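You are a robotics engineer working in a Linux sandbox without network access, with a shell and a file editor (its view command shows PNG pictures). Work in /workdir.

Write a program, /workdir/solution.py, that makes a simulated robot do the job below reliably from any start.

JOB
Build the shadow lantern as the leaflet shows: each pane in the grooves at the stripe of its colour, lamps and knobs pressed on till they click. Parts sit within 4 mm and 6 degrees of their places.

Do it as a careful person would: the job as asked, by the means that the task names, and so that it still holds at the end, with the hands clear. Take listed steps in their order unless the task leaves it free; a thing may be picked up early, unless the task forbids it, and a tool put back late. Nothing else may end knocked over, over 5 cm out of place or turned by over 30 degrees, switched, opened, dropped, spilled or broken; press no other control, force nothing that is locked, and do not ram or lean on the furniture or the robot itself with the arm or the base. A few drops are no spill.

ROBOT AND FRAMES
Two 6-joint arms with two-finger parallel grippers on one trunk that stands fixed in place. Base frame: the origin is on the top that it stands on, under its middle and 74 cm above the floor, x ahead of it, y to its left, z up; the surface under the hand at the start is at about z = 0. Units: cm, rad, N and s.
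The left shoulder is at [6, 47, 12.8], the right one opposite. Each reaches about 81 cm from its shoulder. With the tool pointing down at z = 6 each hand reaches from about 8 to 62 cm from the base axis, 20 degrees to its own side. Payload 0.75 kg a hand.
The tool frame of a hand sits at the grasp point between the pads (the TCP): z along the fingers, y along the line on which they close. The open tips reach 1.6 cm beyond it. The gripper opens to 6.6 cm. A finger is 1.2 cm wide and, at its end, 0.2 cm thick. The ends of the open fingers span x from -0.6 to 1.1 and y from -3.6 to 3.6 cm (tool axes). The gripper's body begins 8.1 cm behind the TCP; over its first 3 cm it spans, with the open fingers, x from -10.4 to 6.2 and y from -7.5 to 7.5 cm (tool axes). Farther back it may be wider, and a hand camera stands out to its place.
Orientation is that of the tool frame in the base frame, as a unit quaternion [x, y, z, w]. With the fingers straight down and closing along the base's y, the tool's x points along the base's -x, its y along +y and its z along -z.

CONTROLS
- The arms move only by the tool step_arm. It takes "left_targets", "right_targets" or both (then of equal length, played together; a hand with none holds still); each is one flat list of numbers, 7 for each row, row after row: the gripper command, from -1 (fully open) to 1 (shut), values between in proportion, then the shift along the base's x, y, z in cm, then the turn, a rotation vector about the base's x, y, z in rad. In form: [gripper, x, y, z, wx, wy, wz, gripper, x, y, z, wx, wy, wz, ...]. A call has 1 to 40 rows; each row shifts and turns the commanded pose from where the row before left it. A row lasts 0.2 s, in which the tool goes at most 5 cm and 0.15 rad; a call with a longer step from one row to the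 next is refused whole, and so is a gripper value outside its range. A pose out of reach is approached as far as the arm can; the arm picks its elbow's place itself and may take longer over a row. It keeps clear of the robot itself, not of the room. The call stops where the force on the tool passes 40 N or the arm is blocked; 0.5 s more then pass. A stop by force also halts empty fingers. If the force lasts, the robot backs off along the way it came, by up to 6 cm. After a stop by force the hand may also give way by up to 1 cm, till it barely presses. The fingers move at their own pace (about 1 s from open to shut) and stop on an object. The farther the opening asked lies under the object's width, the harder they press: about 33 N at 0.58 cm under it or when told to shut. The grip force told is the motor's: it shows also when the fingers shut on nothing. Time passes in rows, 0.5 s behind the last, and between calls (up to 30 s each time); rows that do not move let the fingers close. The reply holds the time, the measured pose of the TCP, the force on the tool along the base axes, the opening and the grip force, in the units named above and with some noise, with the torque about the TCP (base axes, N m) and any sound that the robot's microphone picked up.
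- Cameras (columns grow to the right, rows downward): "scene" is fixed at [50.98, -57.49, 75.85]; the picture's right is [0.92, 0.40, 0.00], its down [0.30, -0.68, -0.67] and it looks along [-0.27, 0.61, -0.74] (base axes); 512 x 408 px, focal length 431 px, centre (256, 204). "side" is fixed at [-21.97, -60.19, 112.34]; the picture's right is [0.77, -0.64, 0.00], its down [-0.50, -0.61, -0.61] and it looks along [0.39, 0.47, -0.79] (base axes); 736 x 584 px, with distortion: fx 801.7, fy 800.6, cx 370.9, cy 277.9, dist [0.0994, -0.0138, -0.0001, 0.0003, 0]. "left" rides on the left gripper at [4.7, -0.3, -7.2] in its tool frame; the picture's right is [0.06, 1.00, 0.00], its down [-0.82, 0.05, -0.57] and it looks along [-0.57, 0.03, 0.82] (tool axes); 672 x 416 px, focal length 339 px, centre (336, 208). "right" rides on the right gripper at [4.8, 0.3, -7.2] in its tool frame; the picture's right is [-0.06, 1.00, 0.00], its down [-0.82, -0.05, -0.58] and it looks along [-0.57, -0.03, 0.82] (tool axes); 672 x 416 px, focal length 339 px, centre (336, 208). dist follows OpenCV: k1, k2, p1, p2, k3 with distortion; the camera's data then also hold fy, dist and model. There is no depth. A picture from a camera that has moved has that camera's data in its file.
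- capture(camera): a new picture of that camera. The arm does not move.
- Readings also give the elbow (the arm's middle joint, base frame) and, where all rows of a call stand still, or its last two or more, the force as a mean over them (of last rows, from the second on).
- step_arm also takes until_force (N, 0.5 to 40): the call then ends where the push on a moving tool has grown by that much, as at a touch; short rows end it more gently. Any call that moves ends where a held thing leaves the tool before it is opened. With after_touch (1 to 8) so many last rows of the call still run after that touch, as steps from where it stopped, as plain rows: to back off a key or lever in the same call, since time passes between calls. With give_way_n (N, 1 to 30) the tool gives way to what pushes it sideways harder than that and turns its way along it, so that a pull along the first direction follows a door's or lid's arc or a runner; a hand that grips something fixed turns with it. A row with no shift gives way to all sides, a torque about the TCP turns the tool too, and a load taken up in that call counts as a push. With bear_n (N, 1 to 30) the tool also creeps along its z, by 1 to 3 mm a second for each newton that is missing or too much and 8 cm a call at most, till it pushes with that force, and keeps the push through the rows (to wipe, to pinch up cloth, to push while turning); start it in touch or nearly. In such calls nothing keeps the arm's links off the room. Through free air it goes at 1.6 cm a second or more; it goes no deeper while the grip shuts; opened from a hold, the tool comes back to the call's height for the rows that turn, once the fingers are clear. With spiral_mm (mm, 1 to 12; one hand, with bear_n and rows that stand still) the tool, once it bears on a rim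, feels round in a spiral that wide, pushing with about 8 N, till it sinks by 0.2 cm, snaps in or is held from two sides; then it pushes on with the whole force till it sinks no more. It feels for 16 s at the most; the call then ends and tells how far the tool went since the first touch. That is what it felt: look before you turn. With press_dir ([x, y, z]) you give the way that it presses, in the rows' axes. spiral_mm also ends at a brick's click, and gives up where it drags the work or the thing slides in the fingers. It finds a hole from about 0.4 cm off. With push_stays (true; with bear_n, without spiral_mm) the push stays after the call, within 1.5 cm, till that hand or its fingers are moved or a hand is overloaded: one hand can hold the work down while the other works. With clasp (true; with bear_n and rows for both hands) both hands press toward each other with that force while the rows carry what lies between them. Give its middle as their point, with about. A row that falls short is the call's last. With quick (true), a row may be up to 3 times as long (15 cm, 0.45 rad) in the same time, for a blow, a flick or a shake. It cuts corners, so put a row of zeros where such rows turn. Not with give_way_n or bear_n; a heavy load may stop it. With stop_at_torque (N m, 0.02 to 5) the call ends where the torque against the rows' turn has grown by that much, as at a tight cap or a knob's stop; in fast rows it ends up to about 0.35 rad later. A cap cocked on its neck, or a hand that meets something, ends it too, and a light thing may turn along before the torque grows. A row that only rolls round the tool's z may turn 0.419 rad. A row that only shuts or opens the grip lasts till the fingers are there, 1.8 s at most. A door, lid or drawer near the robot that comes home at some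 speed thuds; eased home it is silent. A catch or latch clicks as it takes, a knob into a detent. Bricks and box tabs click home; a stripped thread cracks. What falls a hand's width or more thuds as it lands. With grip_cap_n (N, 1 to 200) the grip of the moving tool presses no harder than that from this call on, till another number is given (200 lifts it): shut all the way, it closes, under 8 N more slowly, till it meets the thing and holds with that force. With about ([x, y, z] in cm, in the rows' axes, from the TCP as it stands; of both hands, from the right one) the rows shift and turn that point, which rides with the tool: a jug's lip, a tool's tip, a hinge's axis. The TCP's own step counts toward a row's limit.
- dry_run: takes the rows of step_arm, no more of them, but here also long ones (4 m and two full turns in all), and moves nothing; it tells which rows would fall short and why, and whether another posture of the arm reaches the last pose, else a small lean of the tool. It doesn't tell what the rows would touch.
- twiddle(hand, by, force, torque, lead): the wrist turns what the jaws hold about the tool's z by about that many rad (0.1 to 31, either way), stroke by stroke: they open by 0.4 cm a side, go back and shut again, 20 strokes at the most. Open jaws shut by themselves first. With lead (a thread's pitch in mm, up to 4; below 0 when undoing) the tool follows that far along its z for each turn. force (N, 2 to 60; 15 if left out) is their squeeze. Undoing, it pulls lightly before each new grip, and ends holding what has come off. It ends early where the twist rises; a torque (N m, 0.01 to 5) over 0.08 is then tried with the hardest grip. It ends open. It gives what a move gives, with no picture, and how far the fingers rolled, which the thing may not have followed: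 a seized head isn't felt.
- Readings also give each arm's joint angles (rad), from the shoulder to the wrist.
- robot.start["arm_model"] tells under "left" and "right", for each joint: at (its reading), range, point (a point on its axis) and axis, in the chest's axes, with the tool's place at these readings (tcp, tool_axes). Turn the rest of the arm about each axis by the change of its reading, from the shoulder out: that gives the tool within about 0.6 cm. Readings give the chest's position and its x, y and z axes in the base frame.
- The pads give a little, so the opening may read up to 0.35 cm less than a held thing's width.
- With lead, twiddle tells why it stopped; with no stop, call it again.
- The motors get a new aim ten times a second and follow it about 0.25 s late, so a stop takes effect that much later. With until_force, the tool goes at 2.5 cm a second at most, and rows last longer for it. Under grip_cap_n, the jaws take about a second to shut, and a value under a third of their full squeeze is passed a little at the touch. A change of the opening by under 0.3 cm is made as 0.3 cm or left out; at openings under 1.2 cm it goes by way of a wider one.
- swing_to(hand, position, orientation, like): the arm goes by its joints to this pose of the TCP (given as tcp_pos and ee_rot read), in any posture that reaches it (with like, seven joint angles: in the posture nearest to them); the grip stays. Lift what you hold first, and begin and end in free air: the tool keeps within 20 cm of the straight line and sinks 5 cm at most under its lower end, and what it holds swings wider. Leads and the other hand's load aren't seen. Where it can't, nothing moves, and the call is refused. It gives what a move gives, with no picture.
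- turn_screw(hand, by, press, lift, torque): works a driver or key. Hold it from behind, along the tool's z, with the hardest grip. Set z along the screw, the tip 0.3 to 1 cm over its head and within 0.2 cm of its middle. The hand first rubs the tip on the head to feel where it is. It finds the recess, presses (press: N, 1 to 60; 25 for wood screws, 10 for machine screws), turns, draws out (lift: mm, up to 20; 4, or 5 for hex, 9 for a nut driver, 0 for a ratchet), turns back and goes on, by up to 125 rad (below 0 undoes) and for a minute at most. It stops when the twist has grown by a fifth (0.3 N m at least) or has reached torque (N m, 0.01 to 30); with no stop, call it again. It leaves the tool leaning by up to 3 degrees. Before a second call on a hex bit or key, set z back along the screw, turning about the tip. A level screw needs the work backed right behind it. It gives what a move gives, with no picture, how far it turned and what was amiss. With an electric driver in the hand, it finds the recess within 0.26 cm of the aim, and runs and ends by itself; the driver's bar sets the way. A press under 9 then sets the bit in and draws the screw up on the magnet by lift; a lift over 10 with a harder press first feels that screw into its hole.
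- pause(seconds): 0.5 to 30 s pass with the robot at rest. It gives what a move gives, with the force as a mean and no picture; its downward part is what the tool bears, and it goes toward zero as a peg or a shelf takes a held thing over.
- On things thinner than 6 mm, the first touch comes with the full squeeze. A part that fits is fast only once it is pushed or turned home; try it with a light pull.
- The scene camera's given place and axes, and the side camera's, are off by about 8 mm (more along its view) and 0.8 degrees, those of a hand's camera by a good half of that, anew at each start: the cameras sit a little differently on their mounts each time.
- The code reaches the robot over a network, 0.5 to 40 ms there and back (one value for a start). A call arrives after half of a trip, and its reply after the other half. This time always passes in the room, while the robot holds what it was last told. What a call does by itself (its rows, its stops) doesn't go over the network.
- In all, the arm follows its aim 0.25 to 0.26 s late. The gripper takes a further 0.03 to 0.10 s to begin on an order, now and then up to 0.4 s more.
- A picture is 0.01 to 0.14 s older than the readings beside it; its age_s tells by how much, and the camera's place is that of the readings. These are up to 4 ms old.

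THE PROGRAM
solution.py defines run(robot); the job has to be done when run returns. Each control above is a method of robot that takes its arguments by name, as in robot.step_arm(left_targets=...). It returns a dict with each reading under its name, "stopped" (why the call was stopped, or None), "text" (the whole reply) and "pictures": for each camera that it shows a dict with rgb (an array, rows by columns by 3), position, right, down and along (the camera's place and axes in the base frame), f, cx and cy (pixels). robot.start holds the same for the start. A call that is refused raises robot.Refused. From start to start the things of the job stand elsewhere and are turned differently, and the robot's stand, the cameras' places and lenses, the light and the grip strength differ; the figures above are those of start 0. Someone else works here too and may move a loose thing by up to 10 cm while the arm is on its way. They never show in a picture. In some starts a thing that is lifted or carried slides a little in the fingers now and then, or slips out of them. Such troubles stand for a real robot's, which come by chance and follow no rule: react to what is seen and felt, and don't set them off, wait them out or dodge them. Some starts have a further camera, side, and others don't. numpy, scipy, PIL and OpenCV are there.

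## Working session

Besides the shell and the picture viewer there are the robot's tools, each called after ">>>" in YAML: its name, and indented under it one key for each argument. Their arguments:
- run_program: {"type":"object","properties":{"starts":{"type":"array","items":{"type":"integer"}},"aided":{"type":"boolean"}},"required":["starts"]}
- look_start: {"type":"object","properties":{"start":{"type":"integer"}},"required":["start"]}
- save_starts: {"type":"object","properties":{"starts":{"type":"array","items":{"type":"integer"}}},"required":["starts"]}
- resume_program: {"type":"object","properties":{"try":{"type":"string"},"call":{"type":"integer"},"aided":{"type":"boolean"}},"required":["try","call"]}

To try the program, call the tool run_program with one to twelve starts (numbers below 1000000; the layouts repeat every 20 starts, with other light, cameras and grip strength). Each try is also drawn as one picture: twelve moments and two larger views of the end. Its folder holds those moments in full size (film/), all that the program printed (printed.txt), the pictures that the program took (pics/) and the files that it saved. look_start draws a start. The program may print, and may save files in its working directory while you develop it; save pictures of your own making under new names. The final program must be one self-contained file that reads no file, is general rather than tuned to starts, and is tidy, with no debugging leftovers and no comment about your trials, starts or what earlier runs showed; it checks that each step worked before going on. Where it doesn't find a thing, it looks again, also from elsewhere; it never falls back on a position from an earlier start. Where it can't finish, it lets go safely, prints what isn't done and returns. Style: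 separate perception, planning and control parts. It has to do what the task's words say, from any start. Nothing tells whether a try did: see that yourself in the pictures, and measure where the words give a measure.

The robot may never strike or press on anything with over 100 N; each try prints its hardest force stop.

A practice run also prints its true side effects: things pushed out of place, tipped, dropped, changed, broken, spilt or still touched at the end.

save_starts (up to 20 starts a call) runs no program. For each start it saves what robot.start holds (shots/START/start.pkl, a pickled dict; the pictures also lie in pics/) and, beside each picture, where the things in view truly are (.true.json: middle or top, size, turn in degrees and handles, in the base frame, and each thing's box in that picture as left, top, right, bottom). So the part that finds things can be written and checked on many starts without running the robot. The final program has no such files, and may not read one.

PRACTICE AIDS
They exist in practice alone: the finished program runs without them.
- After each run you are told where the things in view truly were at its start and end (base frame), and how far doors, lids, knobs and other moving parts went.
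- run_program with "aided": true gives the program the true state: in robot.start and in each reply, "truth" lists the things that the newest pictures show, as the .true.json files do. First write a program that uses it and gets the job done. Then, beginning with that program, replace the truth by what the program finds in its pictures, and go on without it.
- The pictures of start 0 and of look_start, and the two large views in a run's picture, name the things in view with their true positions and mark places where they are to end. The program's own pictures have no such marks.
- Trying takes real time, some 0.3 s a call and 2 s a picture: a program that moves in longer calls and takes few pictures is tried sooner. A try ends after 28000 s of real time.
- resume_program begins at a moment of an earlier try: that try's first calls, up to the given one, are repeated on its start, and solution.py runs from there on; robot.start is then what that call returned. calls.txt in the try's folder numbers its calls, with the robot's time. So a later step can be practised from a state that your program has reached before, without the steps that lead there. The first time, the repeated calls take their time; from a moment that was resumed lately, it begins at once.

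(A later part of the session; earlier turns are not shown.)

```bash
cd /workdir; cat src/e_kit.py src/f_arm.py src/g_scene.py
```

```text
# ======================================================================================
# The kit: how each kind of part rests, is held and is seated
# ======================================================================================

TRAY = 0.4
DECK = 2.4
CORNER = 4.91


@dataclass(eq=False)
class Kind:
    name: str
    shape: Shape
    hand: str
    period: float        # the turn that leaves it the same; 0 for a round part
    rest: float          # the height of its foot as the kit comes
    lift: float = 0      # how far it must rise to come free
    width: float = 0     # between the pads
    pinches: tuple = ()  # (x, y, z, azimuth) of the points where it may be held
    tip: float = 0       # the height of the point that finds the seat
    entry: float = 0     # how far over its seat it first meets the rim
    clear: float = 0     # how far over its seat it may come in from the side
    perch: float = 1.1   # how far over the rim it is measured, clear of all that stands beside its way in
    squeeze: float = 200
    soft: bool = False   # it gives in the grip
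    press: float = 0     # the most that its click may take, in N
    host: object = None  # the kind of part that it is set on, if not the base
    span: float = 0      # from its axis to the points that must find the seat

    @property
    def opening(self):
        return min(OPEN, self.width + 1.6)

    @property
    def release(self):
        return min(OPEN, self.width + 1.0)

    @property
    def steady(self):
        """Whether it is wide enough to be set down again safely."""
        return self.width > 2

    @property
    def home(self):
        """How far over its seat it may seem to stop, before any pressing, and yet be in."""
        return 0.45 if self.press else 0.3

    @property
    def lying(self):
        """Its pose on the table when it has fallen over, about its middle."""
        return rigid(rot_y(np.pi / 2), (-self.shape.corners[:, 2].max() / 2, 0, self.width / 2))

    @property
    def lever(self):
        return abs(self.pinches[0][2] - self.tip) + self.span

    @property
    def grip_doubt(self):
        """How far it may sit from its planned place between the pads; a long part pivots more easily."""
        return np.array([0.15, 0.04, 0.15, 0.008, 0.008 + 0.003 * self.lever, 0.008])

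    @property
    def gauge(self):
        """Turns a twist of the part into errors in cm that matter at its seat."""
        sway = adjoint(rigid(None, -self.tip * UP))
        return np.diag([1, 1, 0.3, 1.0, 1.0, self.span]) @ sway


BASE = Kind("base", base_shape(), "right", np.pi, 0)
LAMP = Kind("lamp", lamp_shape(), "right", 0, TRAY, 2.0, 1.4, ((0, 0, 1.6, 0),), 0, 1.0, 2.6, press=45)
SPINDLE = Kind("spindle", spindle_shape(), "right", 0, 0.7, 3.2, 1.2, ((0, 0, 9.4, 0),), 0, 1.72, 6.2)
DRUM = Kind("drum", drum_shape(), "right", 0, TRAY, 2.0, 5.8, ((0, 0, 5.2, 0),), 6.4, 2.18, 9.6, squeeze=8, soft=True, host=SPINDLE)
WHEEL = Kind("vane wheel", wheel_shape(), "right", 0, 1.2, 2.0, 5.6, ((0, 0, 0.6, 0),), 0, 1.4, 3.0, squeeze=8, host=SPINDLE)
POST = Kind("post", post_shape(), "left", np.pi / 2, 0.7, 3.2, 1.76, ((0, 0, 11.2, 0), (0, 0, 11.9, 0)), 0, 1.71, 3.4, span=0.9)
PANE_PINCHES = tuple((0, y, 9.6, np.pi / 2) for y in (0, 1.5, -1.5))
RED_PANE = Kind("red pane", pane_shape(RED, BRIGHT), "right", np.pi, 0.7, 3.4, 0.3, PANE_PINCHES, 0, 10.9, 14.2, perch=2.9, span=4.3, host=POST)
YELLOW_PANE = replace(RED_PANE, name="yellow pane", shape=pane_shape(YELLOW, DARK))
FRAME = Kind("top frame", frame_shape(), "left", np.pi / 2, 1.15, 2.5, 2.16,
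             ((-4.98, 0, 0.5, np.pi / 2), (4.98, 0, 0.5, np.pi / 2)), 0, 2.03, 3.5, span=6.9, host=POST)
KNOB = Kind("knob", knob_shape(), "left", 0, TRAY, 3.5, 1.7, ((0, 0, 1.35, 0),), 0, 1.28, 2.7, press=45, host=POST)

CORNERS = [(x * CORNER, y * CORNER) for x, y in itertools.product((1, -1), repeat=2)]

# The leaflet's steps in their order: each lists kinds of parts with their seats on the base.
LEAFLET = [
    [(LAMP, upright(x, 0, 2.87)) for x in (1.76, -1.76)],
    [(SPINDLE, upright(z=0.68))],
    [(DRUM, upright(z=5.08))],
    [(WHEEL, upright(z=12.08))],
    [(POST, upright(x, y, 0.69)) for x, y in CORNERS],
    [((YELLOW_PANE, RED_PANE)[k % 2], upright(yaw=k * np.pi / 2) @ upright(CORNER, 0, 2.5)) for k in range(4)],
    [(FRAME, upright(z=13.47))],
    [(KNOB, upright(x, y, 14.22)) for x, y in CORNERS],
]


@dataclass(eq=False)
class Stand:
    """A wooden block that holds parts upright in a row of slots."""
    name: str
    shape: Shape
    hand: str
    period: float
    kinds: tuple
    slots: list
    filler: Shape  # what any of its parts looks like
    pinches = ()

    def filled(self):
        whole = Shape.joined([(self.shape, np.eye(4))] + [(self.filler, slot) for slot in self.slots])
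        return Kind(self.name, whole, self.hand, self.period, TRAY)


ROW = [upright(x, 0, 0.3) for x in (-7.5, -2.5, 2.5, 7.5)]
PANE_RACK = Stand("pane rack", block_shape(9, 5.4, 2.2), "right", np.pi, (RED_PANE, YELLOW_PANE), ROW, pane_shape(WARM, ANY))
POST_RACK = Stand("post rack", block_shape(9.77, 1.61, 2.0), "left", np.pi, (POST,), ROW, POST.shape)
SPINDLE_BLOCK = Stand("spindle block", block_shape(1.39, 1.39, 2.05), "right", np.pi / 2, (SPINDLE,), [upright(z=0.3)], SPINDLE.shape)


# ======================================================================================
# Kinematics: the arm as its motors read it, and as it truly stands
# ======================================================================================

SHOULDERS = {"left": np.array([6, 47, 12.8]), "right": np.array([6, -47, 12.8])}
UPPER_ARM, LOWER_ARM, HAND = np.array([5.955, 0, 30]), 30.0, 19.97
# The swing stops short, so that the right arm can always fold back past the cabinet.
JOINT_LOW = np.array([-2.9, -1.7, 0.5, -2.0, 0.25, -2.9])
JOINT_HIGH = np.array([1.78, 1.17, 2.8, 2.0, 2.1, 2.9])
LEEWAY = 0.14  # how far a move may go past the range that plans keep to
DOWN = np.diag([-1.0, 1.0, -1.0])
OPEN = 6.6

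# How far each link may truly lie from its nominal place, shoulder to tool: cm, then rad.
LINK_ERRORS = np.array([[0.4, 0.3, 0.12, 0.004, 0.01, 0.02], [0.1, 0.05, 0.05, 0.002, 0.02, 0.002],
                        [0.15, 0.05, 0.1, 0.002, 0.025, 0.002], [0.1, 0.05, 0.1, 0.002, 0.003, 0.05],
                        [0.03, 0.03, 0.03, 0.002, 0.035, 0.002], [0.03, 0.03, 0.03, 0.002, 0.002, 0.04],
                        [0.1, 0.05, 0.1, 0.004, 0.005, 0.002]])
MOUNT_ERROR = np.array([0.4, 0.4, 0.6, 0.008, 0.008, 0.008])
MOUNT_DEPTHS = np.outer(np.linspace(-2.4, 2.4, 7), np.eye(6)[2])
READING_ERROR = np.array([0.02, 0.02, 0.02, 0.0006, 0.0006, 0.0006])
POSE_NOISE, JOINT_NOISE = np.repeat([0.01, 0.001], 3), 0.00055
MIRROR = {"left": np.array([-1, 1, 1, -1, 1, -1]), "right": np.ones(6)}


def links(hand, q):
    return [rigid(None, SHOULDERS[hand]), rigid(rot_z(q[0])), rigid(rot_y(q[1]), rot_y(q[1]) @ UPPER_ARM),
            rigid(rot_y(q[2]), rot_y(q[2]) @ UP * LOWER_ARM), rigid(rot_z(q[3])), rigid(rot_y(q[4])),
            rigid(rot_z(q[5]), HAND * UP)]


def forward(hand, q):
    return np.linalg.multi_dot(links(hand, q))


def backward(hand, T):
    """The joint angles for a pose, with the elbow up; None where it is out of reach."""
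    wrist = T[:3, 3] - HAND * T[:3, 2] - SHOULDERS[hand]
    upper, crook = np.linalg.norm(UPPER_ARM), np.arctan2(UPPER_ARM[0], UPPER_ARM[2])
    cosine = (wrist @ wrist - upper ** 2 - LOWER_ARM ** 2) / (2 * upper * LOWER_ARM)
    if abs(cosine) > 1:
        return None
    bend, swing = np.arccos(cosine), np.arctan2(wrist[1], wrist[0])
    pitch = (np.arctan2(np.hypot(*wrist[:2]), wrist[2]) - crook
             - np.arctan2(LOWER_ARM * np.sin(bend), upper + LOWER_ARM * cosine))
    M = (rot_z(swing) @ rot_y(pitch + bend + crook)).T @ T[:3, :3]
    return np.array([swing, pitch, bend + crook, np.arctan2(M[1, 2], M[0, 2]), np.arccos(np.clip(M[2, 2], -1, 1)),
                     np.arctan2(M[2, 1], -M[2, 0])])


def within_range(q, leeway=0.0):
    return (q > JOINT_LOW - leeway).all() and (q < JOINT_HIGH + leeway).all()


def jacobian(hand, q, point):
    """The motion of a point on the tool (3 rows) and the tool's turn (3 rows) with each joint."""
    frames = list(itertools.accumulate(links(hand, q), np.matmul))
    axes = np.array([frame[:3, k] for frame, k in zip(frames, (2, 1, 1, 2, 1, 2))])
    return np.r_[np.cross(axes, point - np.array([frame[:3, 3] for frame in frames[:6]])).T, axes.T]


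def read_pose(reply, hand):
    return rigid(Rotation.from_quat(reply[hand + "_ee_rot"]).as_matrix(), reply[hand + "_tcp_pos"])


def read_joints(reply, hand):
    """The joint angles that best suit both their own rounded readings and the tool's pose."""
    q = np.delete(reply[hand + "_joint angles"], 2) * MIRROR[hand]
    read, nominal = read_pose(reply, hand), forward(hand, q)
    miss = np.r_[read[:3, 3] - nominal[:3, 3], rotvec(read[:3, :3] @ nominal[:3, :3].T)] / POSE_NOISE
    slope = jacobian(hand, q, nominal[:3, 3]) / POSE_NOISE[:, None]
    return q + np.linalg.solve(slope.T @ slope + np.eye(6) / JOINT_NOISE ** 2, slope.T @ miss)


def camera_pose(picture):
    axes = np.array([picture["right"], picture["down"], picture["along"]]).T
    return rigid(Rotation.from_matrix(axes).as_matrix(), picture["position"])


def tool_turn(azimuth, tilt):
    """The fingers lean from straight down toward the azimuth, with the camera behind them."""
    return rot_z(azimuth) @ rot_y(-tilt) @ DOWN


class Arm:
    """What is known of one arm: its readings, the errors of its links and its camera's mount."""

    def __init__(self, hand, belief, start):
        self.hand, self.belief = hand, belief
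        self.errors = [belief.add(np.eye(4), deviations) for deviations in LINK_ERRORS]
        picture = start["pictures"][hand]
        self.lens = {key: picture[key] for key in ("f", "cx", "cy")}
        self.nominal_mount = inverse(read_pose(start, hand)) @ camera_pose(picture)
        self.mount = belief.add(self.nominal_mount, MOUNT_ERROR)
        self.jitters, self.noted, self.trail = [], None, []
        self.read(start)

    def read(self, reply):
        self.q = read_joints(reply, self.hand)
        self.gap = reply[self.hand + "_finger_gap"]
        self.force = np.array(reply[self.hand + "_ft_force"])

    def chain(self, q=None):
        nominal = links(self.hand, self.q if q is None else q)
        return tuple(pose for link, error in zip(nominal, self.errors) for pose in (Pose(link), error))

    def stance(self):
        """The chain for the present readings, with their small error as an uncertain pose."""
        if self.noted is None or np.abs(self.q - self.noted[0]).max() > 0.0025:
            self.jitters.append(self.belief.add(np.eye(4), READING_ERROR))
            if len(self.jitters) > 6:
                self.belief.drop(self.jitters.pop(0))
            self.noted = self.q, self.chain() + (self.jitters[-1],)
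        return self.noted[1]

    def pose(self, q=None):
        return composed(self.chain(q))

    def joints_for(self, T, leeway=0.0):
        """The readings at which the tool truly has this pose; None where it cannot."""
        nominal = shifted(T, 2 * unit(SHOULDERS[self.hand] - T[:3, 3]))
        for _ in range(3):
            q = backward(self.hand, nominal)
            if q is None:
                return None
            nominal = T @ inverse(self.pose(q)) @ nominal
        q = backward(self.hand, nominal)
        return q if q is not None and within_range(q, leeway) else None

    def items(self, chain, own_view):
        fingers = [Item(shape, chain + (Pose(upright(y=side * self.gap / 2)),), False, 0.12, self)
                   for side, shape in FINGERS.items()]
        return fingers if own_view else fingers + [Item(PALM, chain, False, 0.3), Item(FOREARM, chain[:8], False, 0.3)]


# ======================================================================================
# Perception 4: the scene, and finding things in it
# ======================================================================================

AREAS = {"base": ((10, 42), (-14, 10)), "right": ((7, 47), (-48, -8)), "left": ((7, 47), (-2, 42))}
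STRIPES = np.array(list(itertools.product((-6.18, 6.18), np.linspace(-3, 3, 7), [DECK + 0.12])))
PANE_MARGINS = np.array(list(itertools.product((-0.26, 0.26), (-1.3, -0.7, 0, 0.7, 1.3), (8.4, 8.8, 9.2))))
SLIDE = np.array([0.3, 0.02, 0.4, 0.004, 0.06, 0.004])  # how far a part may slide between the pads
SWINGS = np.outer(np.linspace(-0.8, 0.8, 9), np.eye(6)[4])
SEEN = 0.55  # the share of a thing's edges that must be found for it to count as seen


def convincing(sightings):
    """Whether sightings, each a share of found edge points and their count, together show a thing."""
    count = sum(points for _, points in sightings)
    return count >= 30 and sum(share * points for share, points in sightings) >= SEEN * count


class Thing:
    """Something that stands on the table, sits on another thing or is held by an arm."""

    def __init__(self, kind):
        self.kind, self.parent, self.pose, self.offset = kind, None, None, None

    @property
    def held(self):
        return isinstance(self.parent, Arm)

    def chain(self, stances=None):
        if self.held:
            above = stances[self.parent] if stances else self.parent.chain()
        else:
            above = self.parent.chain(stances) if self.parent else ()
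        return above + (self.pose, self.offset)

    @property
    def T(self):
        return composed(self.chain())

    @property
    def shape(self):
        if self.held and self.kind.soft:
            return self.kind.shape.squashed((self.parent.gap + D["sg"]) / self.kind.width)
        return self.kind.shape

    @property
    def on_parent(self):
        return self.pose.T @ self.offset.T

    @property
    def middle(self):
        corners = self.kind.shape.corners
        return apply(self.T, (corners.min(0) + corners.max(0)) / 2)

    def hull(self):
        return self.kind.shape.hull.at(self.T)


class Scene:
    """All that is known of the arms and the things."""

    def __init__(self, robot):
        self.robot, self.belief = robot, Belief()
        self.arms = {hand: Arm(hand, self.belief, robot.start) for hand in SHOULDERS}
        self.things, self.base, self.surveyed, self.depth = [], None, False, 36

    def other(self, arm):
        return next(other for other in self.arms.values() if other is not arm)

    def on(self, parent):
        return [thing for thing in self.things if thing.parent is parent]

    def put(self, thing, T, deviations, parent=None, offset=np.eye(4)):
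        """Enters a thing at an uncertain pose on its parent, followed by a fixed offset."""
        self.belief.drop(thing.pose)
        thing.parent, thing.pose, thing.offset = parent, self.belief.add(T, deviations), Pose(offset)
        if thing not in self.things:
            self.things.append(thing)
        return thing

    def forget(self, thing):
        for child in self.on(thing):
            self.forget(child)
        self.belief.drop(thing.pose)
        self.things.remove(thing)

    def photograph(self, arm):
        picture = self.robot.capture(camera=arm.hand)["pictures"][arm.hand]
        arm.q = backward(arm.hand, camera_pose(picture) @ inverse(arm.nominal_mount))
        return self._shot(picture, arm, {each: each.stance() for each in self.arms.values()})

    def imagine(self, arm, q):
        """The shot, without a picture, that an arm would take in some posture."""
        other = self.other(arm)
        return self._shot(arm.lens, arm, {arm: arm.chain(q), other: other.stance()})

    def _shot(self, picture, arm, stances):
        shot = Shot(picture, stances[arm] + (arm.mount,))
        shot.arm, shot.stances = arm, stances
        shot.bodies = [item for each, chain in stances.items() for item in each.items(chain, each is arm)]
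        return shot

    def stage(self, shots, subjects):
        """Fills the shots with all that is known; the subjects (things, or an arm for its fingers) are fitted."""
        for shot in shots:
            shot.items = shot.bodies + [Item(t.shape, t.chain(shot.stances), owner=t) for t in self.things]
            for item in shot.items:
                item.fitted = item.owner in subjects

    def study(self, shots, subjects, method=Fit):
        """Corrects the belief by the subjects that are seen. Gives each one's share of found edges and their count."""
        subjects, found = list(subjects), {}
        while subjects:
            self.stage(shots, subjects)
            fit = method(self.belief, shots)
            found.update({subject: fit.share(subject) for subject in subjects})
            doubtful = [subject for subject in subjects if found[subject][1] and found[subject][0] < SEEN]
            if not doubtful:
                self.belief.accept(fit)
                break
            subjects.remove(min(doubtful, key=found.get))
        return found

    def regain(self, part, shots):
        """Looks for a held part that may have swung far round between the pads."""
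        T, cov = part.pose.T, self.belief.cov.copy()
        self.belief.loosen(part.pose, SLIDE)
        self.stage(shots, [part])
        fit = search_from(part.pose, SWINGS, self.belief, shots)
        print("      regain", np.round(fit.share(part), 2), twist_between(T, part.pose.T))  # DBG
        if fit.share(part)[0] >= SEEN + 0.15:
            self.belief.accept(fit)
            return fit.share(part)
        part.pose.T = part.pose.mean = T
        self.belief.cov = cov
        return 0.0, 0

    def vacant(self, hull, allowed=0.3):
        return all(hull.distance(thing.hull(), 1) > -allowed for thing in self.things)

    def find(self, kind, shots, area, count=1, slack=0.5, rest=None):
        """Looks for free things of a kind, as the kit comes or in another resting pose; enters the sure ones."""
        self.stage(shots, ())
        doubt = spread(slack, *((0.06, 0.3) if rest is None else (0.25, 3)), 4 * slack * bool(kind.period))
        rest, found = upright(z=kind.rest) if rest is None else rest, []
        pitch = 0.3 if np.ptp(kind.shape.corners, axis=0).max() < 4 else 0.45
        for x, y, yaw, _ in sweep(shots, kind.shape, rest, kind.period, area, pitch):
            if len(found) < count and self.vacant(kind.shape.hull.at(upright(x, y, 0, yaw) @ rest)):
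                thing = self.put(Thing(kind), upright(x, y, 0, yaw), doubt, None, rest)
                share, points = self.study(shots, [thing], search)[thing]
                print("   ", kind.name, np.round([x, y], 1), round(_, 2), round(share, 2), points)  # DBG
                if share >= SEEN and points >= 12:
                    found.append(thing)
                else:
                    self.forget(thing)
        return found

    def relocate(self, thing, shots, reach):
        """Looks near its last place for a thing that was moved or fell, with all that is on it; says if found."""
        family, level = [thing] + self.on(thing), upright(z=TRAY / 2)
        shape = Shape.joined([(thing.shape, np.eye(4))] + [(part.shape, part.on_parent) for part in family[1:]])
        ways = [(level, 2 * np.pi if family[1:] else thing.kind.period)]
        if thing.kind.pinches and thing.kind.width < shape.corners[:, 2].max():
            ways.append((level @ thing.kind.lying, 2 * np.pi))
        area = [(middle - reach, middle + reach) for middle in thing.middle[:2]]
        self.things = [other for other in self.things if other not in family]
        matches = []
        for rest, period in ways:
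            for double in self.find(Kind(thing.kind.name, shape, thing.kind.hand, period, 0), shots, area, rest=rest):
                share, points = self.study(shots, [double])[double]
                matches.append((share, double.pose.T, rest))
                self.forget(double)
        self.things += family
        if matches:
            _, T, rest = max(matches, key=lambda match: match[0])
            self.put(thing, T, spread(0.3, 0.15, 1.5, 2), None, rest)
            self.study(shots, family)
        return bool(matches)

    def find_stand(self, stand, shots, area):
        """Looks for a stand and enters it with the parts in its slots."""
        holder = next(iter(self.find(stand.filled(), shots, area)), None)
        if holder:
            holder.kind = stand
            parts = [self.put(Thing(stand.kinds[0]), slot, spread(0.06, 0.04, 1, 1), holder) for slot in stand.slots]
            if len(stand.kinds) > 1:
                parts.sort(key=lambda part: self.yellowness(part, PANE_MARGINS, shots))
                print("      ", [round(self.yellowness(part, PANE_MARGINS, shots), 2) for part in parts])  # DBG
                for part in parts[len(parts) // 2:]:
                    part.kind = stand.kinds[1]
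            found = self.study(shots, parts)
            print("      ", [(p.kind.name, np.round(v, 2)) for p, v in found.items()])  # DBG
        return holder

    def find_base(self, shots):
        """Looks for the base and makes sure that its yellow stripes lie along its x."""
        self.base = base = next(iter(self.find(BASE, shots, AREAS["base"], slack=1.0)), None)
        if base: print("    stripes", self.yellowness(base, STRIPES, shots), self.yellowness(base, STRIPES[:, [1, 0, 2]], shots))  # DBG
        if base and self.yellowness(base, STRIPES, shots) < self.yellowness(base, STRIPES[:, [1, 0, 2]], shots):
            self.put(base, base.T @ upright(yaw=np.pi / 2), spread(1.0, 0.06, 0.3, 4))
            self.study(shots, [base])
        return base

    def yellowness(self, thing, points, shots):
        """How yellow rather than red a thing looks behind these points just off its surface."""
        self.stage(shots, ())
        values = []
        for shot in shots:
            shot.freeze()
            seen = apply(inverse(shot.T) @ thing.T, points)
            pixels = shot.pixels(seen)
            values += list((sample(shot.log, pixels[None])[0] @ (-1, 1, 0))[shot.inside(pixels) & ~shot.hidden(seen)])
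        return np.median(values or [0])
```

```bash
cd /workdir; cat src/h_planning.py src/i_drive.py
```

```text
# ======================================================================================
# Planning: free space, routes, viewpoints and grasps
# ======================================================================================

PINCH = np.array([0.35, 0, 1.0])  # the middle of the pads in the tool's frame
ROOM = 1.6                        # the gap kept on the way
HUBS = ((25, 22, 28, 0.9), (30, 35, 27, 0.4), (24, 8, 33, 1.1), (22, 25, 38, 0.9))  # x, y, z, azimuth, left arm
TRUNK = Solid(list(itertools.product((-5.5, 5.5), (-5.5, 5.5), (0, 12))))
MAST = Solid([(x + lean, y, z) for x, y in itertools.product((-3.5, 3.5), repeat=2) for lean, z in ((0, 12), (-19, 70))])
CABINET = Solid(list(itertools.product((12.5, 90), (-100, -56.5), (0, 90))))  # past the table's right end
UNSEEN = Solid(list(itertools.product((8, 50), (-48, 42), (0, 16))))


def table_solid(level):
    return Solid(list(itertools.product((-60, 120), (-120, 120), (-20, level))))


def leaflet_solid(foot):
    """The leaflet leans back from just behind the parts."""
    return Solid([(x, y, z) for y in (-45, 45) for x, z in ((foot, 0), (foot + 14.4, 32), (foot + 30, 32), (foot + 30, 0))])


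def finger_hull(gap):
    return Hull.joined([shape.hull.at(upright(y=side * gap / 2)) for side, shape in FINGERS.items()])


class Space:
    """The room that one arm has among the things and the other arm, as they are now."""

    def __init__(self, scene, arm, without=(), alone=False):
        self.arm, other = arm, scene.other(arm)
        standing = [thing for thing in scene.things if not thing.held and thing not in without]
        level = np.clip(min([TRAY] + [thing.hull().low[:, 2].min() + 0.05 for thing in without]), 0, TRAY)
        furniture = [table_solid(level), TRUNK, MAST, CABINET, leaflet_solid(scene.depth + 2)] + [UNSEEN] * (not scene.surveyed)
        self.fixed = Hull.joined([Hull.of(furniture)] + [thing.hull() for thing in standing])
        self.hand = self._loaded(scene, arm)
        self.other = None if alone else self._body(other, self._loaded(scene, other), other.q)

    @staticmethod
    def _loaded(scene, arm):
        return Hull.joined([finger_hull(arm.gap), PALM.hull] + [t.kind.shape.hull.at(t.on_parent) for t in scene.on(arm)])

    @staticmethod
    def _body(arm, hand, q):
        chain = arm.chain(q)
        return Hull.joined([hand.at(composed(chain)), FOREARM.hull.at(composed(chain[:8])), ELBOW.hull.at(composed(chain[:6]))])

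    def clearance(self, q, hand=None, limit=ROOM):
        body = self._body(self.arm, hand or self.hand, q)
        gap = body.distance(self.fixed, limit)
        return gap if self.other is None else min(gap, body.distance(self.other, limit + 2) - 2)

    def _detours(self, q):
        T = self.arm.pose(q)
        inward = unit((SHOULDERS[self.arm.hand] - T[:3, 3]) * (1, 1, 0))
        steps = ((4, 0), (9, 0), (15, 3), (4, 8), (12, 12), (20, 16))
        return [self.arm.joints_for(shifted(T, rise * UP + back * inward)) for rise, back in steps]

    def _waypoints(self, start, goal):
        """Batches of postures to pass through: first drawn back from both ends, then ever more scattered."""
        side, chance = np.sign(SHOULDERS[self.arm.hand][1]), np.random.default_rng(0)
        hubs = [rigid(tool_turn(-side * azimuth, 0.4), (x, side * y, z)) for x, y, z, azimuth in HUBS]
        yield self._detours(start) + self._detours(goal) + [self.arm.joints_for(T) for T in hubs] + self.arm.trail[-8:]
        yield [end + (side * swing, 0, -lift, 0, 0, 0) for end in (start, goal) for swing in (0, 0.25, 0.5, 0.75) for lift in (0.2, 0.45, 0.7)]
        for scale in (0.1, 0.2):
            yield [end + scale * chance.normal((0, -0.5, -0.5, 0, 0, 0)) for end in (start, goal) for _ in range(16)]

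    def route(self, goal):
        """Postures that lead to the goal with room to spare, by the cheapest way that proves free, if any."""
        nodes = [self.arm.q, goal]
        ends = [(self.arm.pose(q)[:3, 3], self.clearance(q)) for q in nodes]

        def roomy(q):
            tool = self.arm.pose(q)[:3, 3]
            return self.clearance(q) > min(ROOM, *(gap + 0.2 * np.linalg.norm(tool - end) for end, gap in ends)) - 0.1

        @lru_cache(None)
        def length(i, j):
            return stride(self.arm.hand, nodes[i], nodes[j])

        @lru_cache(None)
        def free(i, j):
            count = int(length(i, j) / 1.2) + 1
            coarse_first = sorted(range(1, count), key=lambda k: -(k & -k))
            return all(roomy(nodes[i] + (nodes[j] - nodes[i]) * k / count) for k in coarse_first)

        for batch in self._waypoints(*nodes):
            nodes += [q for q in batch if q is not None and within_range(q) and roomy(q)]
            queue, reached = [(0.0, 0.0, (0,))], set()
            while queue:
                _, cost, way = heapq.heappop(queue)
                if way[-1] in reached or len(way) > 1 and not free(*way[-2:]):
                    continue
                if way[-1] == 1:
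                    return [nodes[k] for k in way[1:]]
                reached.add(way[-1])
                for k in set(range(len(nodes))) - reached:
                    further = cost + 4 + length(way[-1], k)
                    heapq.heappush(queue, (further + length(k, 1), further, way + (k,)))
        return None


def stride(hand, a, b):
    """How far the tool goes between two postures, with a turn counted at the hand's length."""
    step = twist_between(forward(hand, a), forward(hand, b))
    return max(np.linalg.norm(step[:3]), 28 * np.linalg.norm(step[3:]), 25 * np.abs(b - a).max())


def bearing(arm, point):
    x, y, _ = point - SHOULDERS[arm.hand]
    return np.arctan2(y, x)


def viewpoint(arm, target, swing, tilt, distance):
    """The posture that shows the target over the fingertips; swing and tilt are in degrees."""
    R = tool_turn(bearing(arm, target) + swing * DEG, tilt * DEG)
    eye = target - distance * R @ rot_y(-22 * DEG) @ UP
    return arm.joints_for(rigid(R, eye - R @ arm.mount.T[:3, 3]))


@dataclass
class Plan:
    arm: Arm
    part: Thing
    turn: float       # about the part's axis: the side from which it is taken
    pinch: np.ndarray  # the pads' middle and the tool's axes, in the part's frame so turned
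    seat: np.ndarray   # on the base, turned to suit the arm
    cost: float
    origin: np.ndarray = None  # the part's pose when it was taken

    @property
    def grip(self):
        """The part's pose in the tool's frame, as planned."""
        return rigid(None, PINCH) @ inverse(self.pinch)

    @property
    def askew(self):
        """Whether the held part has slid or swung far between the pads."""
        return (np.abs(twist_between(rigid(None, PINCH), self.part.pose.T)) > (0.6, 0.6, 0.45, 0.1, 0.1, 0.1)).any()

    def grasp(self):
        return self.part.T @ upright(yaw=self.turn) @ inverse(self.grip)


def backed(T, distance):
    """A tool pose drawn back and up."""
    return shifted(T, distance * unit(UP - 1.5 * T[:3, 2]))


def effort(space, fingers, poses):
    """How awkward these tool poses are: near things, near the end of the reach, or with a twisted wrist."""
    cost = 0
    for T in poses:
        q = space.arm.joints_for(T)
        if q is None:
            return np.inf
        tight, roomy = fingers.at(T).distance(space.fixed, 1.3), space.clearance(q, PALM.hull, 2.2)
        if tight < 0.1 or roomy < 0.7:
            return np.inf
        cost = max(cost, 1.5 * (1.3 - tight) ** 2 + (2.2 - roomy) ** 2 + 6 * max(0, 1 - q[2]) ** 2
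                   + 6 * max(0, 0.6 - q[4]) ** 2 + 0.4 * q[3] ** 2 + 0.05 * q[5] ** 2)
    return cost


def plans_for(scene, arm, parts, seat, retreat):
    """The grasps of one arm that serve both where a part is and at the seat; a retreat makes them shallower."""
    kind = parts[0].kind
    turns = np.arange(0, 6.28, kind.period or 20 * DEG)
    spaces = {part: Space(scene, arm, [part], alone=True) for part in parts}
    wide, narrow = finger_hull(kind.opening), finger_hull(kind.release)
    for (rank, (x, y, z, azimuth)), tilt in itertools.product(enumerate(kind.pinches), range(0, 61, 5)):
        pinch = rigid(tool_turn(azimuth, tilt * DEG), (x, y, z)) @ upright(z=-retreat)
        holds = [upright(yaw=turn) @ pinch @ rigid(None, -PINCH) for turn in turns]
        placing = [effort(spaces[parts[0]], narrow, [shifted(T, kind.clear * UP), T, backed(T, 2), backed(T, 5)])
                   for T in scene.base.T @ seat @ holds]
        for part in parts if np.isfinite(min(placing)) else ():
            taking = [effort(spaces[part], wide, [T, backed(T, 3), backed(T, 6), shifted(T, kind.lift * UP)])
                      for T in part.T @ holds]
            cost = min(placing) + min(taking) + (tilt / 45) ** 2 + 0.05 * rank + 0.7 * (arm.hand != kind.hand)
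            if np.isfinite(cost):
                yield Plan(arm, part, turns[np.argmin(taking)], pinch, seat @ upright(yaw=turns[np.argmin(placing)]), cost)


def plan_move(scene, parts, seat):
    for retreat in (0, 0.25, 0.45):
        plans = [plan for arm in scene.arms.values() for plan in plans_for(scene, arm, parts, seat, retreat)]
        if plans:
            return min(plans, key=lambda plan: plan.cost)
    raise Setback(f"no grasp of the {parts[0].kind.name} suits its seat")


def hosts_of(scene, kind, seat):
    """The seated parts that guide a part to its seat."""
    return [thing for thing in scene.on(scene.base)
            if thing.kind is kind.host and np.linalg.norm((thing.on_parent - seat)[:2, 3]) < kind.span + 1.5]


def mouth(scene, plan):
    """The pose in which the part begins to go in, allowing for the lean of what guides it."""
    kind, T = plan.part.kind, shifted(plan.seat, plan.part.kind.entry * UP)
    hosts = hosts_of(scene, kind, plan.seat)
    if hosts:
        tops = np.array([apply(host.on_parent, (T[2, 3] + kind.tip - host.on_parent[2, 3]) * UP) for host in hosts]) @ (1, 1j, 0)
        nominal = np.array([nearest_seat(host) for host in hosts]) @ (1, 1j, 0)
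        twist = np.angle(np.vdot(nominal - nominal.mean(), tops) + 1e-6)
        T = rigid(rot_z(twist) @ T[:3, :3], (tops.mean().real, tops.mean().imag, T[2, 3]))
    return scene.base.T @ T


def nearest_seat(thing):
    seats = [seat[:3, 3] for step in LEAFLET for kind, seat in step if kind is thing.kind]
    return min(seats, key=lambda seat: np.linalg.norm(seat - thing.on_parent[:3, 3]))


def misgiving(scene, plan, information=None):
    """How unsure it is where a held part is against its seat, in cm, now or after some new information."""
    chain = plan.part.chain({plan.arm: plan.arm.stance()})
    cov = scene.belief.cov if information is None else scene.belief.informed(information)
    motions = [plan.part.kind.gauge[:5] @ scene.belief.sensitivity(host.chain(), chain)
               for host in hosts_of(scene, plan.part.kind, plan.seat) or [scene.base]]
    return np.sqrt(np.mean([np.trace(motion @ cov @ motion.T) for motion in motions]))


def ranked_views(scene, plan, subjects):
    """Postures of the other arm, each with the misgiving that its camera would leave; the best first."""
    observer, kind, belief = scene.other(plan.arm), plan.part.kind, scene.belief
    space, target = Space(scene, observer), apply(plan.part.T, kind.tip * UP)
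    views = []
    for swing, tilt, distance in itertools.product(range(-90, 91, 18), (10, 30, 48), (17, 24)):
        postures = (viewpoint(observer, target, swing, tilt, distance + kind.span / 2 + more) for more in (0, 3))
        q = next((q for q in postures if q is not None and space.clearance(q) >= ROOM), None)
        if q is None:
            continue
        shot = scene.imagine(observer, q)
        scene.stage([shot], subjects)
        information = np.zeros_like(belief.cov)
        for contour in contours_of([shot], gap=7):
            link = belief.sensitivity(shot.chain, contour.item.chain)
            information += link.T @ contour.evidence(np.full(len(contour), 0.8))[0] @ link
        views.append((misgiving(scene, plan, information), q))
    return sorted(views, key=lambda view: view[0])


# ======================================================================================
# Control 1: moving soft, sticky joints
# ======================================================================================

class Setback(Exception):
    """A step did not go as planned; it may be tried again."""


def eased(count):
    return (1 - np.cos(np.pi * np.arange(1, count + 1) / count)) / 2


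class Drive:
    """Commands one arm. A joint rests at its command less a sag and less a drag against its last motion."""

    SAG = np.array([0, -8, 15, 0, -22, 0]) * 1e-3
    DRAG = np.array([3, 10, 8, 3, 3.5, 2]) * 1e-3
    SCATTER = np.array([1.5, 2, 2.5, 2.5, 3, 3]) * 1e-3
    DRIFT = np.array([0.008, 0.025, 0.025, 0.012, 0.02, 0.012])  # of the sag, with the arm's travel
    STIFFNESS = np.array([100, 265, 290, 55, 110, 20]) * 100.0   # N cm / rad

    def __init__(self, robot, arm, arms, start):
        self.robot, self.arm, self.arms, self.hand = robot, arm, arms, arm.hand
        self.aim = rigid(DOWN, start[arm.hand + "_tcp_pos"])
        self.sag, self.drag = self.SAG.copy(), self.DRAG.copy()
        self.doubt = np.tile(np.diag([0.01, 0.003]) ** 2, (6, 1, 1))
        self.grip, self.sounds = -1.0, []

    def send(self, commands, **options):
        """Plays joint commands, one for each row."""
        for first in range(0, len(commands), 40):
            rows, aims = [], [self.aim] + [forward(self.hand, c) for c in commands[first:first + 40]]
            for a, b in zip(aims, aims[1:]):
                rows += [self.grip, *(b[:3, 3] - a[:3, 3]), *rotvec(b[:3, :3] @ a[:3, :3].T)]
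            self._call(rows, **options)
            self.aim = aims[-1]

    def _call(self, rows, **options):
        try:
            reply = self.robot.step_arm(**{self.hand + "_targets": [float(x) for x in rows]}, **options)
        except self.robot.Refused as refusal:
            raise Setback(f"a move of the {self.hand} arm was refused ({refusal})") from refusal
        for arm in self.arms:
            arm.read(reply)
        self.sounds += [line for line in reply["text"].splitlines() if line.startswith("heard")]
        if extra(reply): print("      text", extra(reply))  # DBG
        if reply["stopped"] or "out of reach" in reply["text"]:
            self.aim = forward(self.hand, self.arm.q)
            self.doubt[:, 0, 0] += 0.005 ** 2
            raise Setback(f"the {self.hand} arm was stopped ({reply['stopped']})")

    def _play(self, legs, free, slack=True):
        """Plays legs of postures. A free move touches nothing; with slack it ends with the joints unloaded."""
        start = last = self.arm.q
        commands, ways = [], np.zeros(6)
        for leg in legs:
            steps = np.diff([last, *leg], axis=0)
            for posture, step in zip(leg, steps):
                ways = np.where(np.abs(steps).sum(0) > 0.0015, np.sign(step), ways)
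                commands.append(posture + self.sag + self.drag * ways)
            last = leg[-1]
        self.send(commands + commands[-1:] + [last + self.sag] * slack)
        if free:
            self._learn(last - self.arm.q, ways, np.abs(last - start).max())

    def _learn(self, shortfall, ways, travel):
        """A Kalman update of each joint's sag and drag."""
        self.doubt[:, 0, 0] += (0.0009 + self.DRIFT * travel) ** 2
        self.doubt[:, 1, 1] += (0.0002 + 0.001 * travel) ** 2
        slope = np.c_[np.ones(6), ways]
        link = np.einsum("jab,jb->ja", self.doubt, slope)
        gain = link / ((link * slope).sum(1) + self.SCATTER ** 2 + (self.drag * (ways == 0)) ** 2)[:, None]
        self.sag += gain[:, 0] * shortfall
        self.drag = np.clip(self.drag + gain[:, 1] * shortfall, 0.001, 0.018)
        self.doubt -= gain[:, :, None] * link[:, None]

    def follow(self, path, pace=3.5):
        """Goes from posture to posture through free air, at most pace cm a row."""
        self._play([a + eased(int(1.5 * stride(self.hand, a, b) / pace) + 2)[:, None] * (b - a)
                    for a, b in zip([self.arm.q, *path], path)], True)

    def line(self, *poses, pace=1.0, free=True, slack=True):
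        """Takes the tool straight from pose to pose."""
        legs = []
        for a, b in zip([self.arm.pose(), *poses], poses):
            twist = twist_between(a, b)
            count = int(1.5 * max(np.linalg.norm(twist[:3]), 20 * np.linalg.norm(twist[3:])) / pace) + 2
            legs.append([self.arm.joints_for(nudged(a, twist * share), LEEWAY) for share in eased(count)])
            if any(q is None for q in legs[-1]):
                raise Setback(f"a straight move is beyond the {self.hand} arm's reach")
        self._play(legs, free, slack)

    def push(self, posture, point, force):
        """Bears down at a point on the tool, with each joint commanded just so far that it keeps the posture."""
        torques = -force * jacobian(self.hand, posture, point)[2]
        self._ramp(posture + self.sag + torques / self.STIFFNESS)

    def relax(self):
        self._ramp(self.arm.q + self.sag)

    def _ramp(self, command):
        start = backward(self.hand, self.aim)
        self.send([*(start + eased(4)[:, None] * (command - start)), command])

    def fingers(self, gap, squeeze=200):
        self.grip = float(np.clip(1 - 2 * gap / OPEN, -1, 1))
        self._call([self.grip, 0, 0, 0, 0, 0, 0], grip_cap_n=squeeze)
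```

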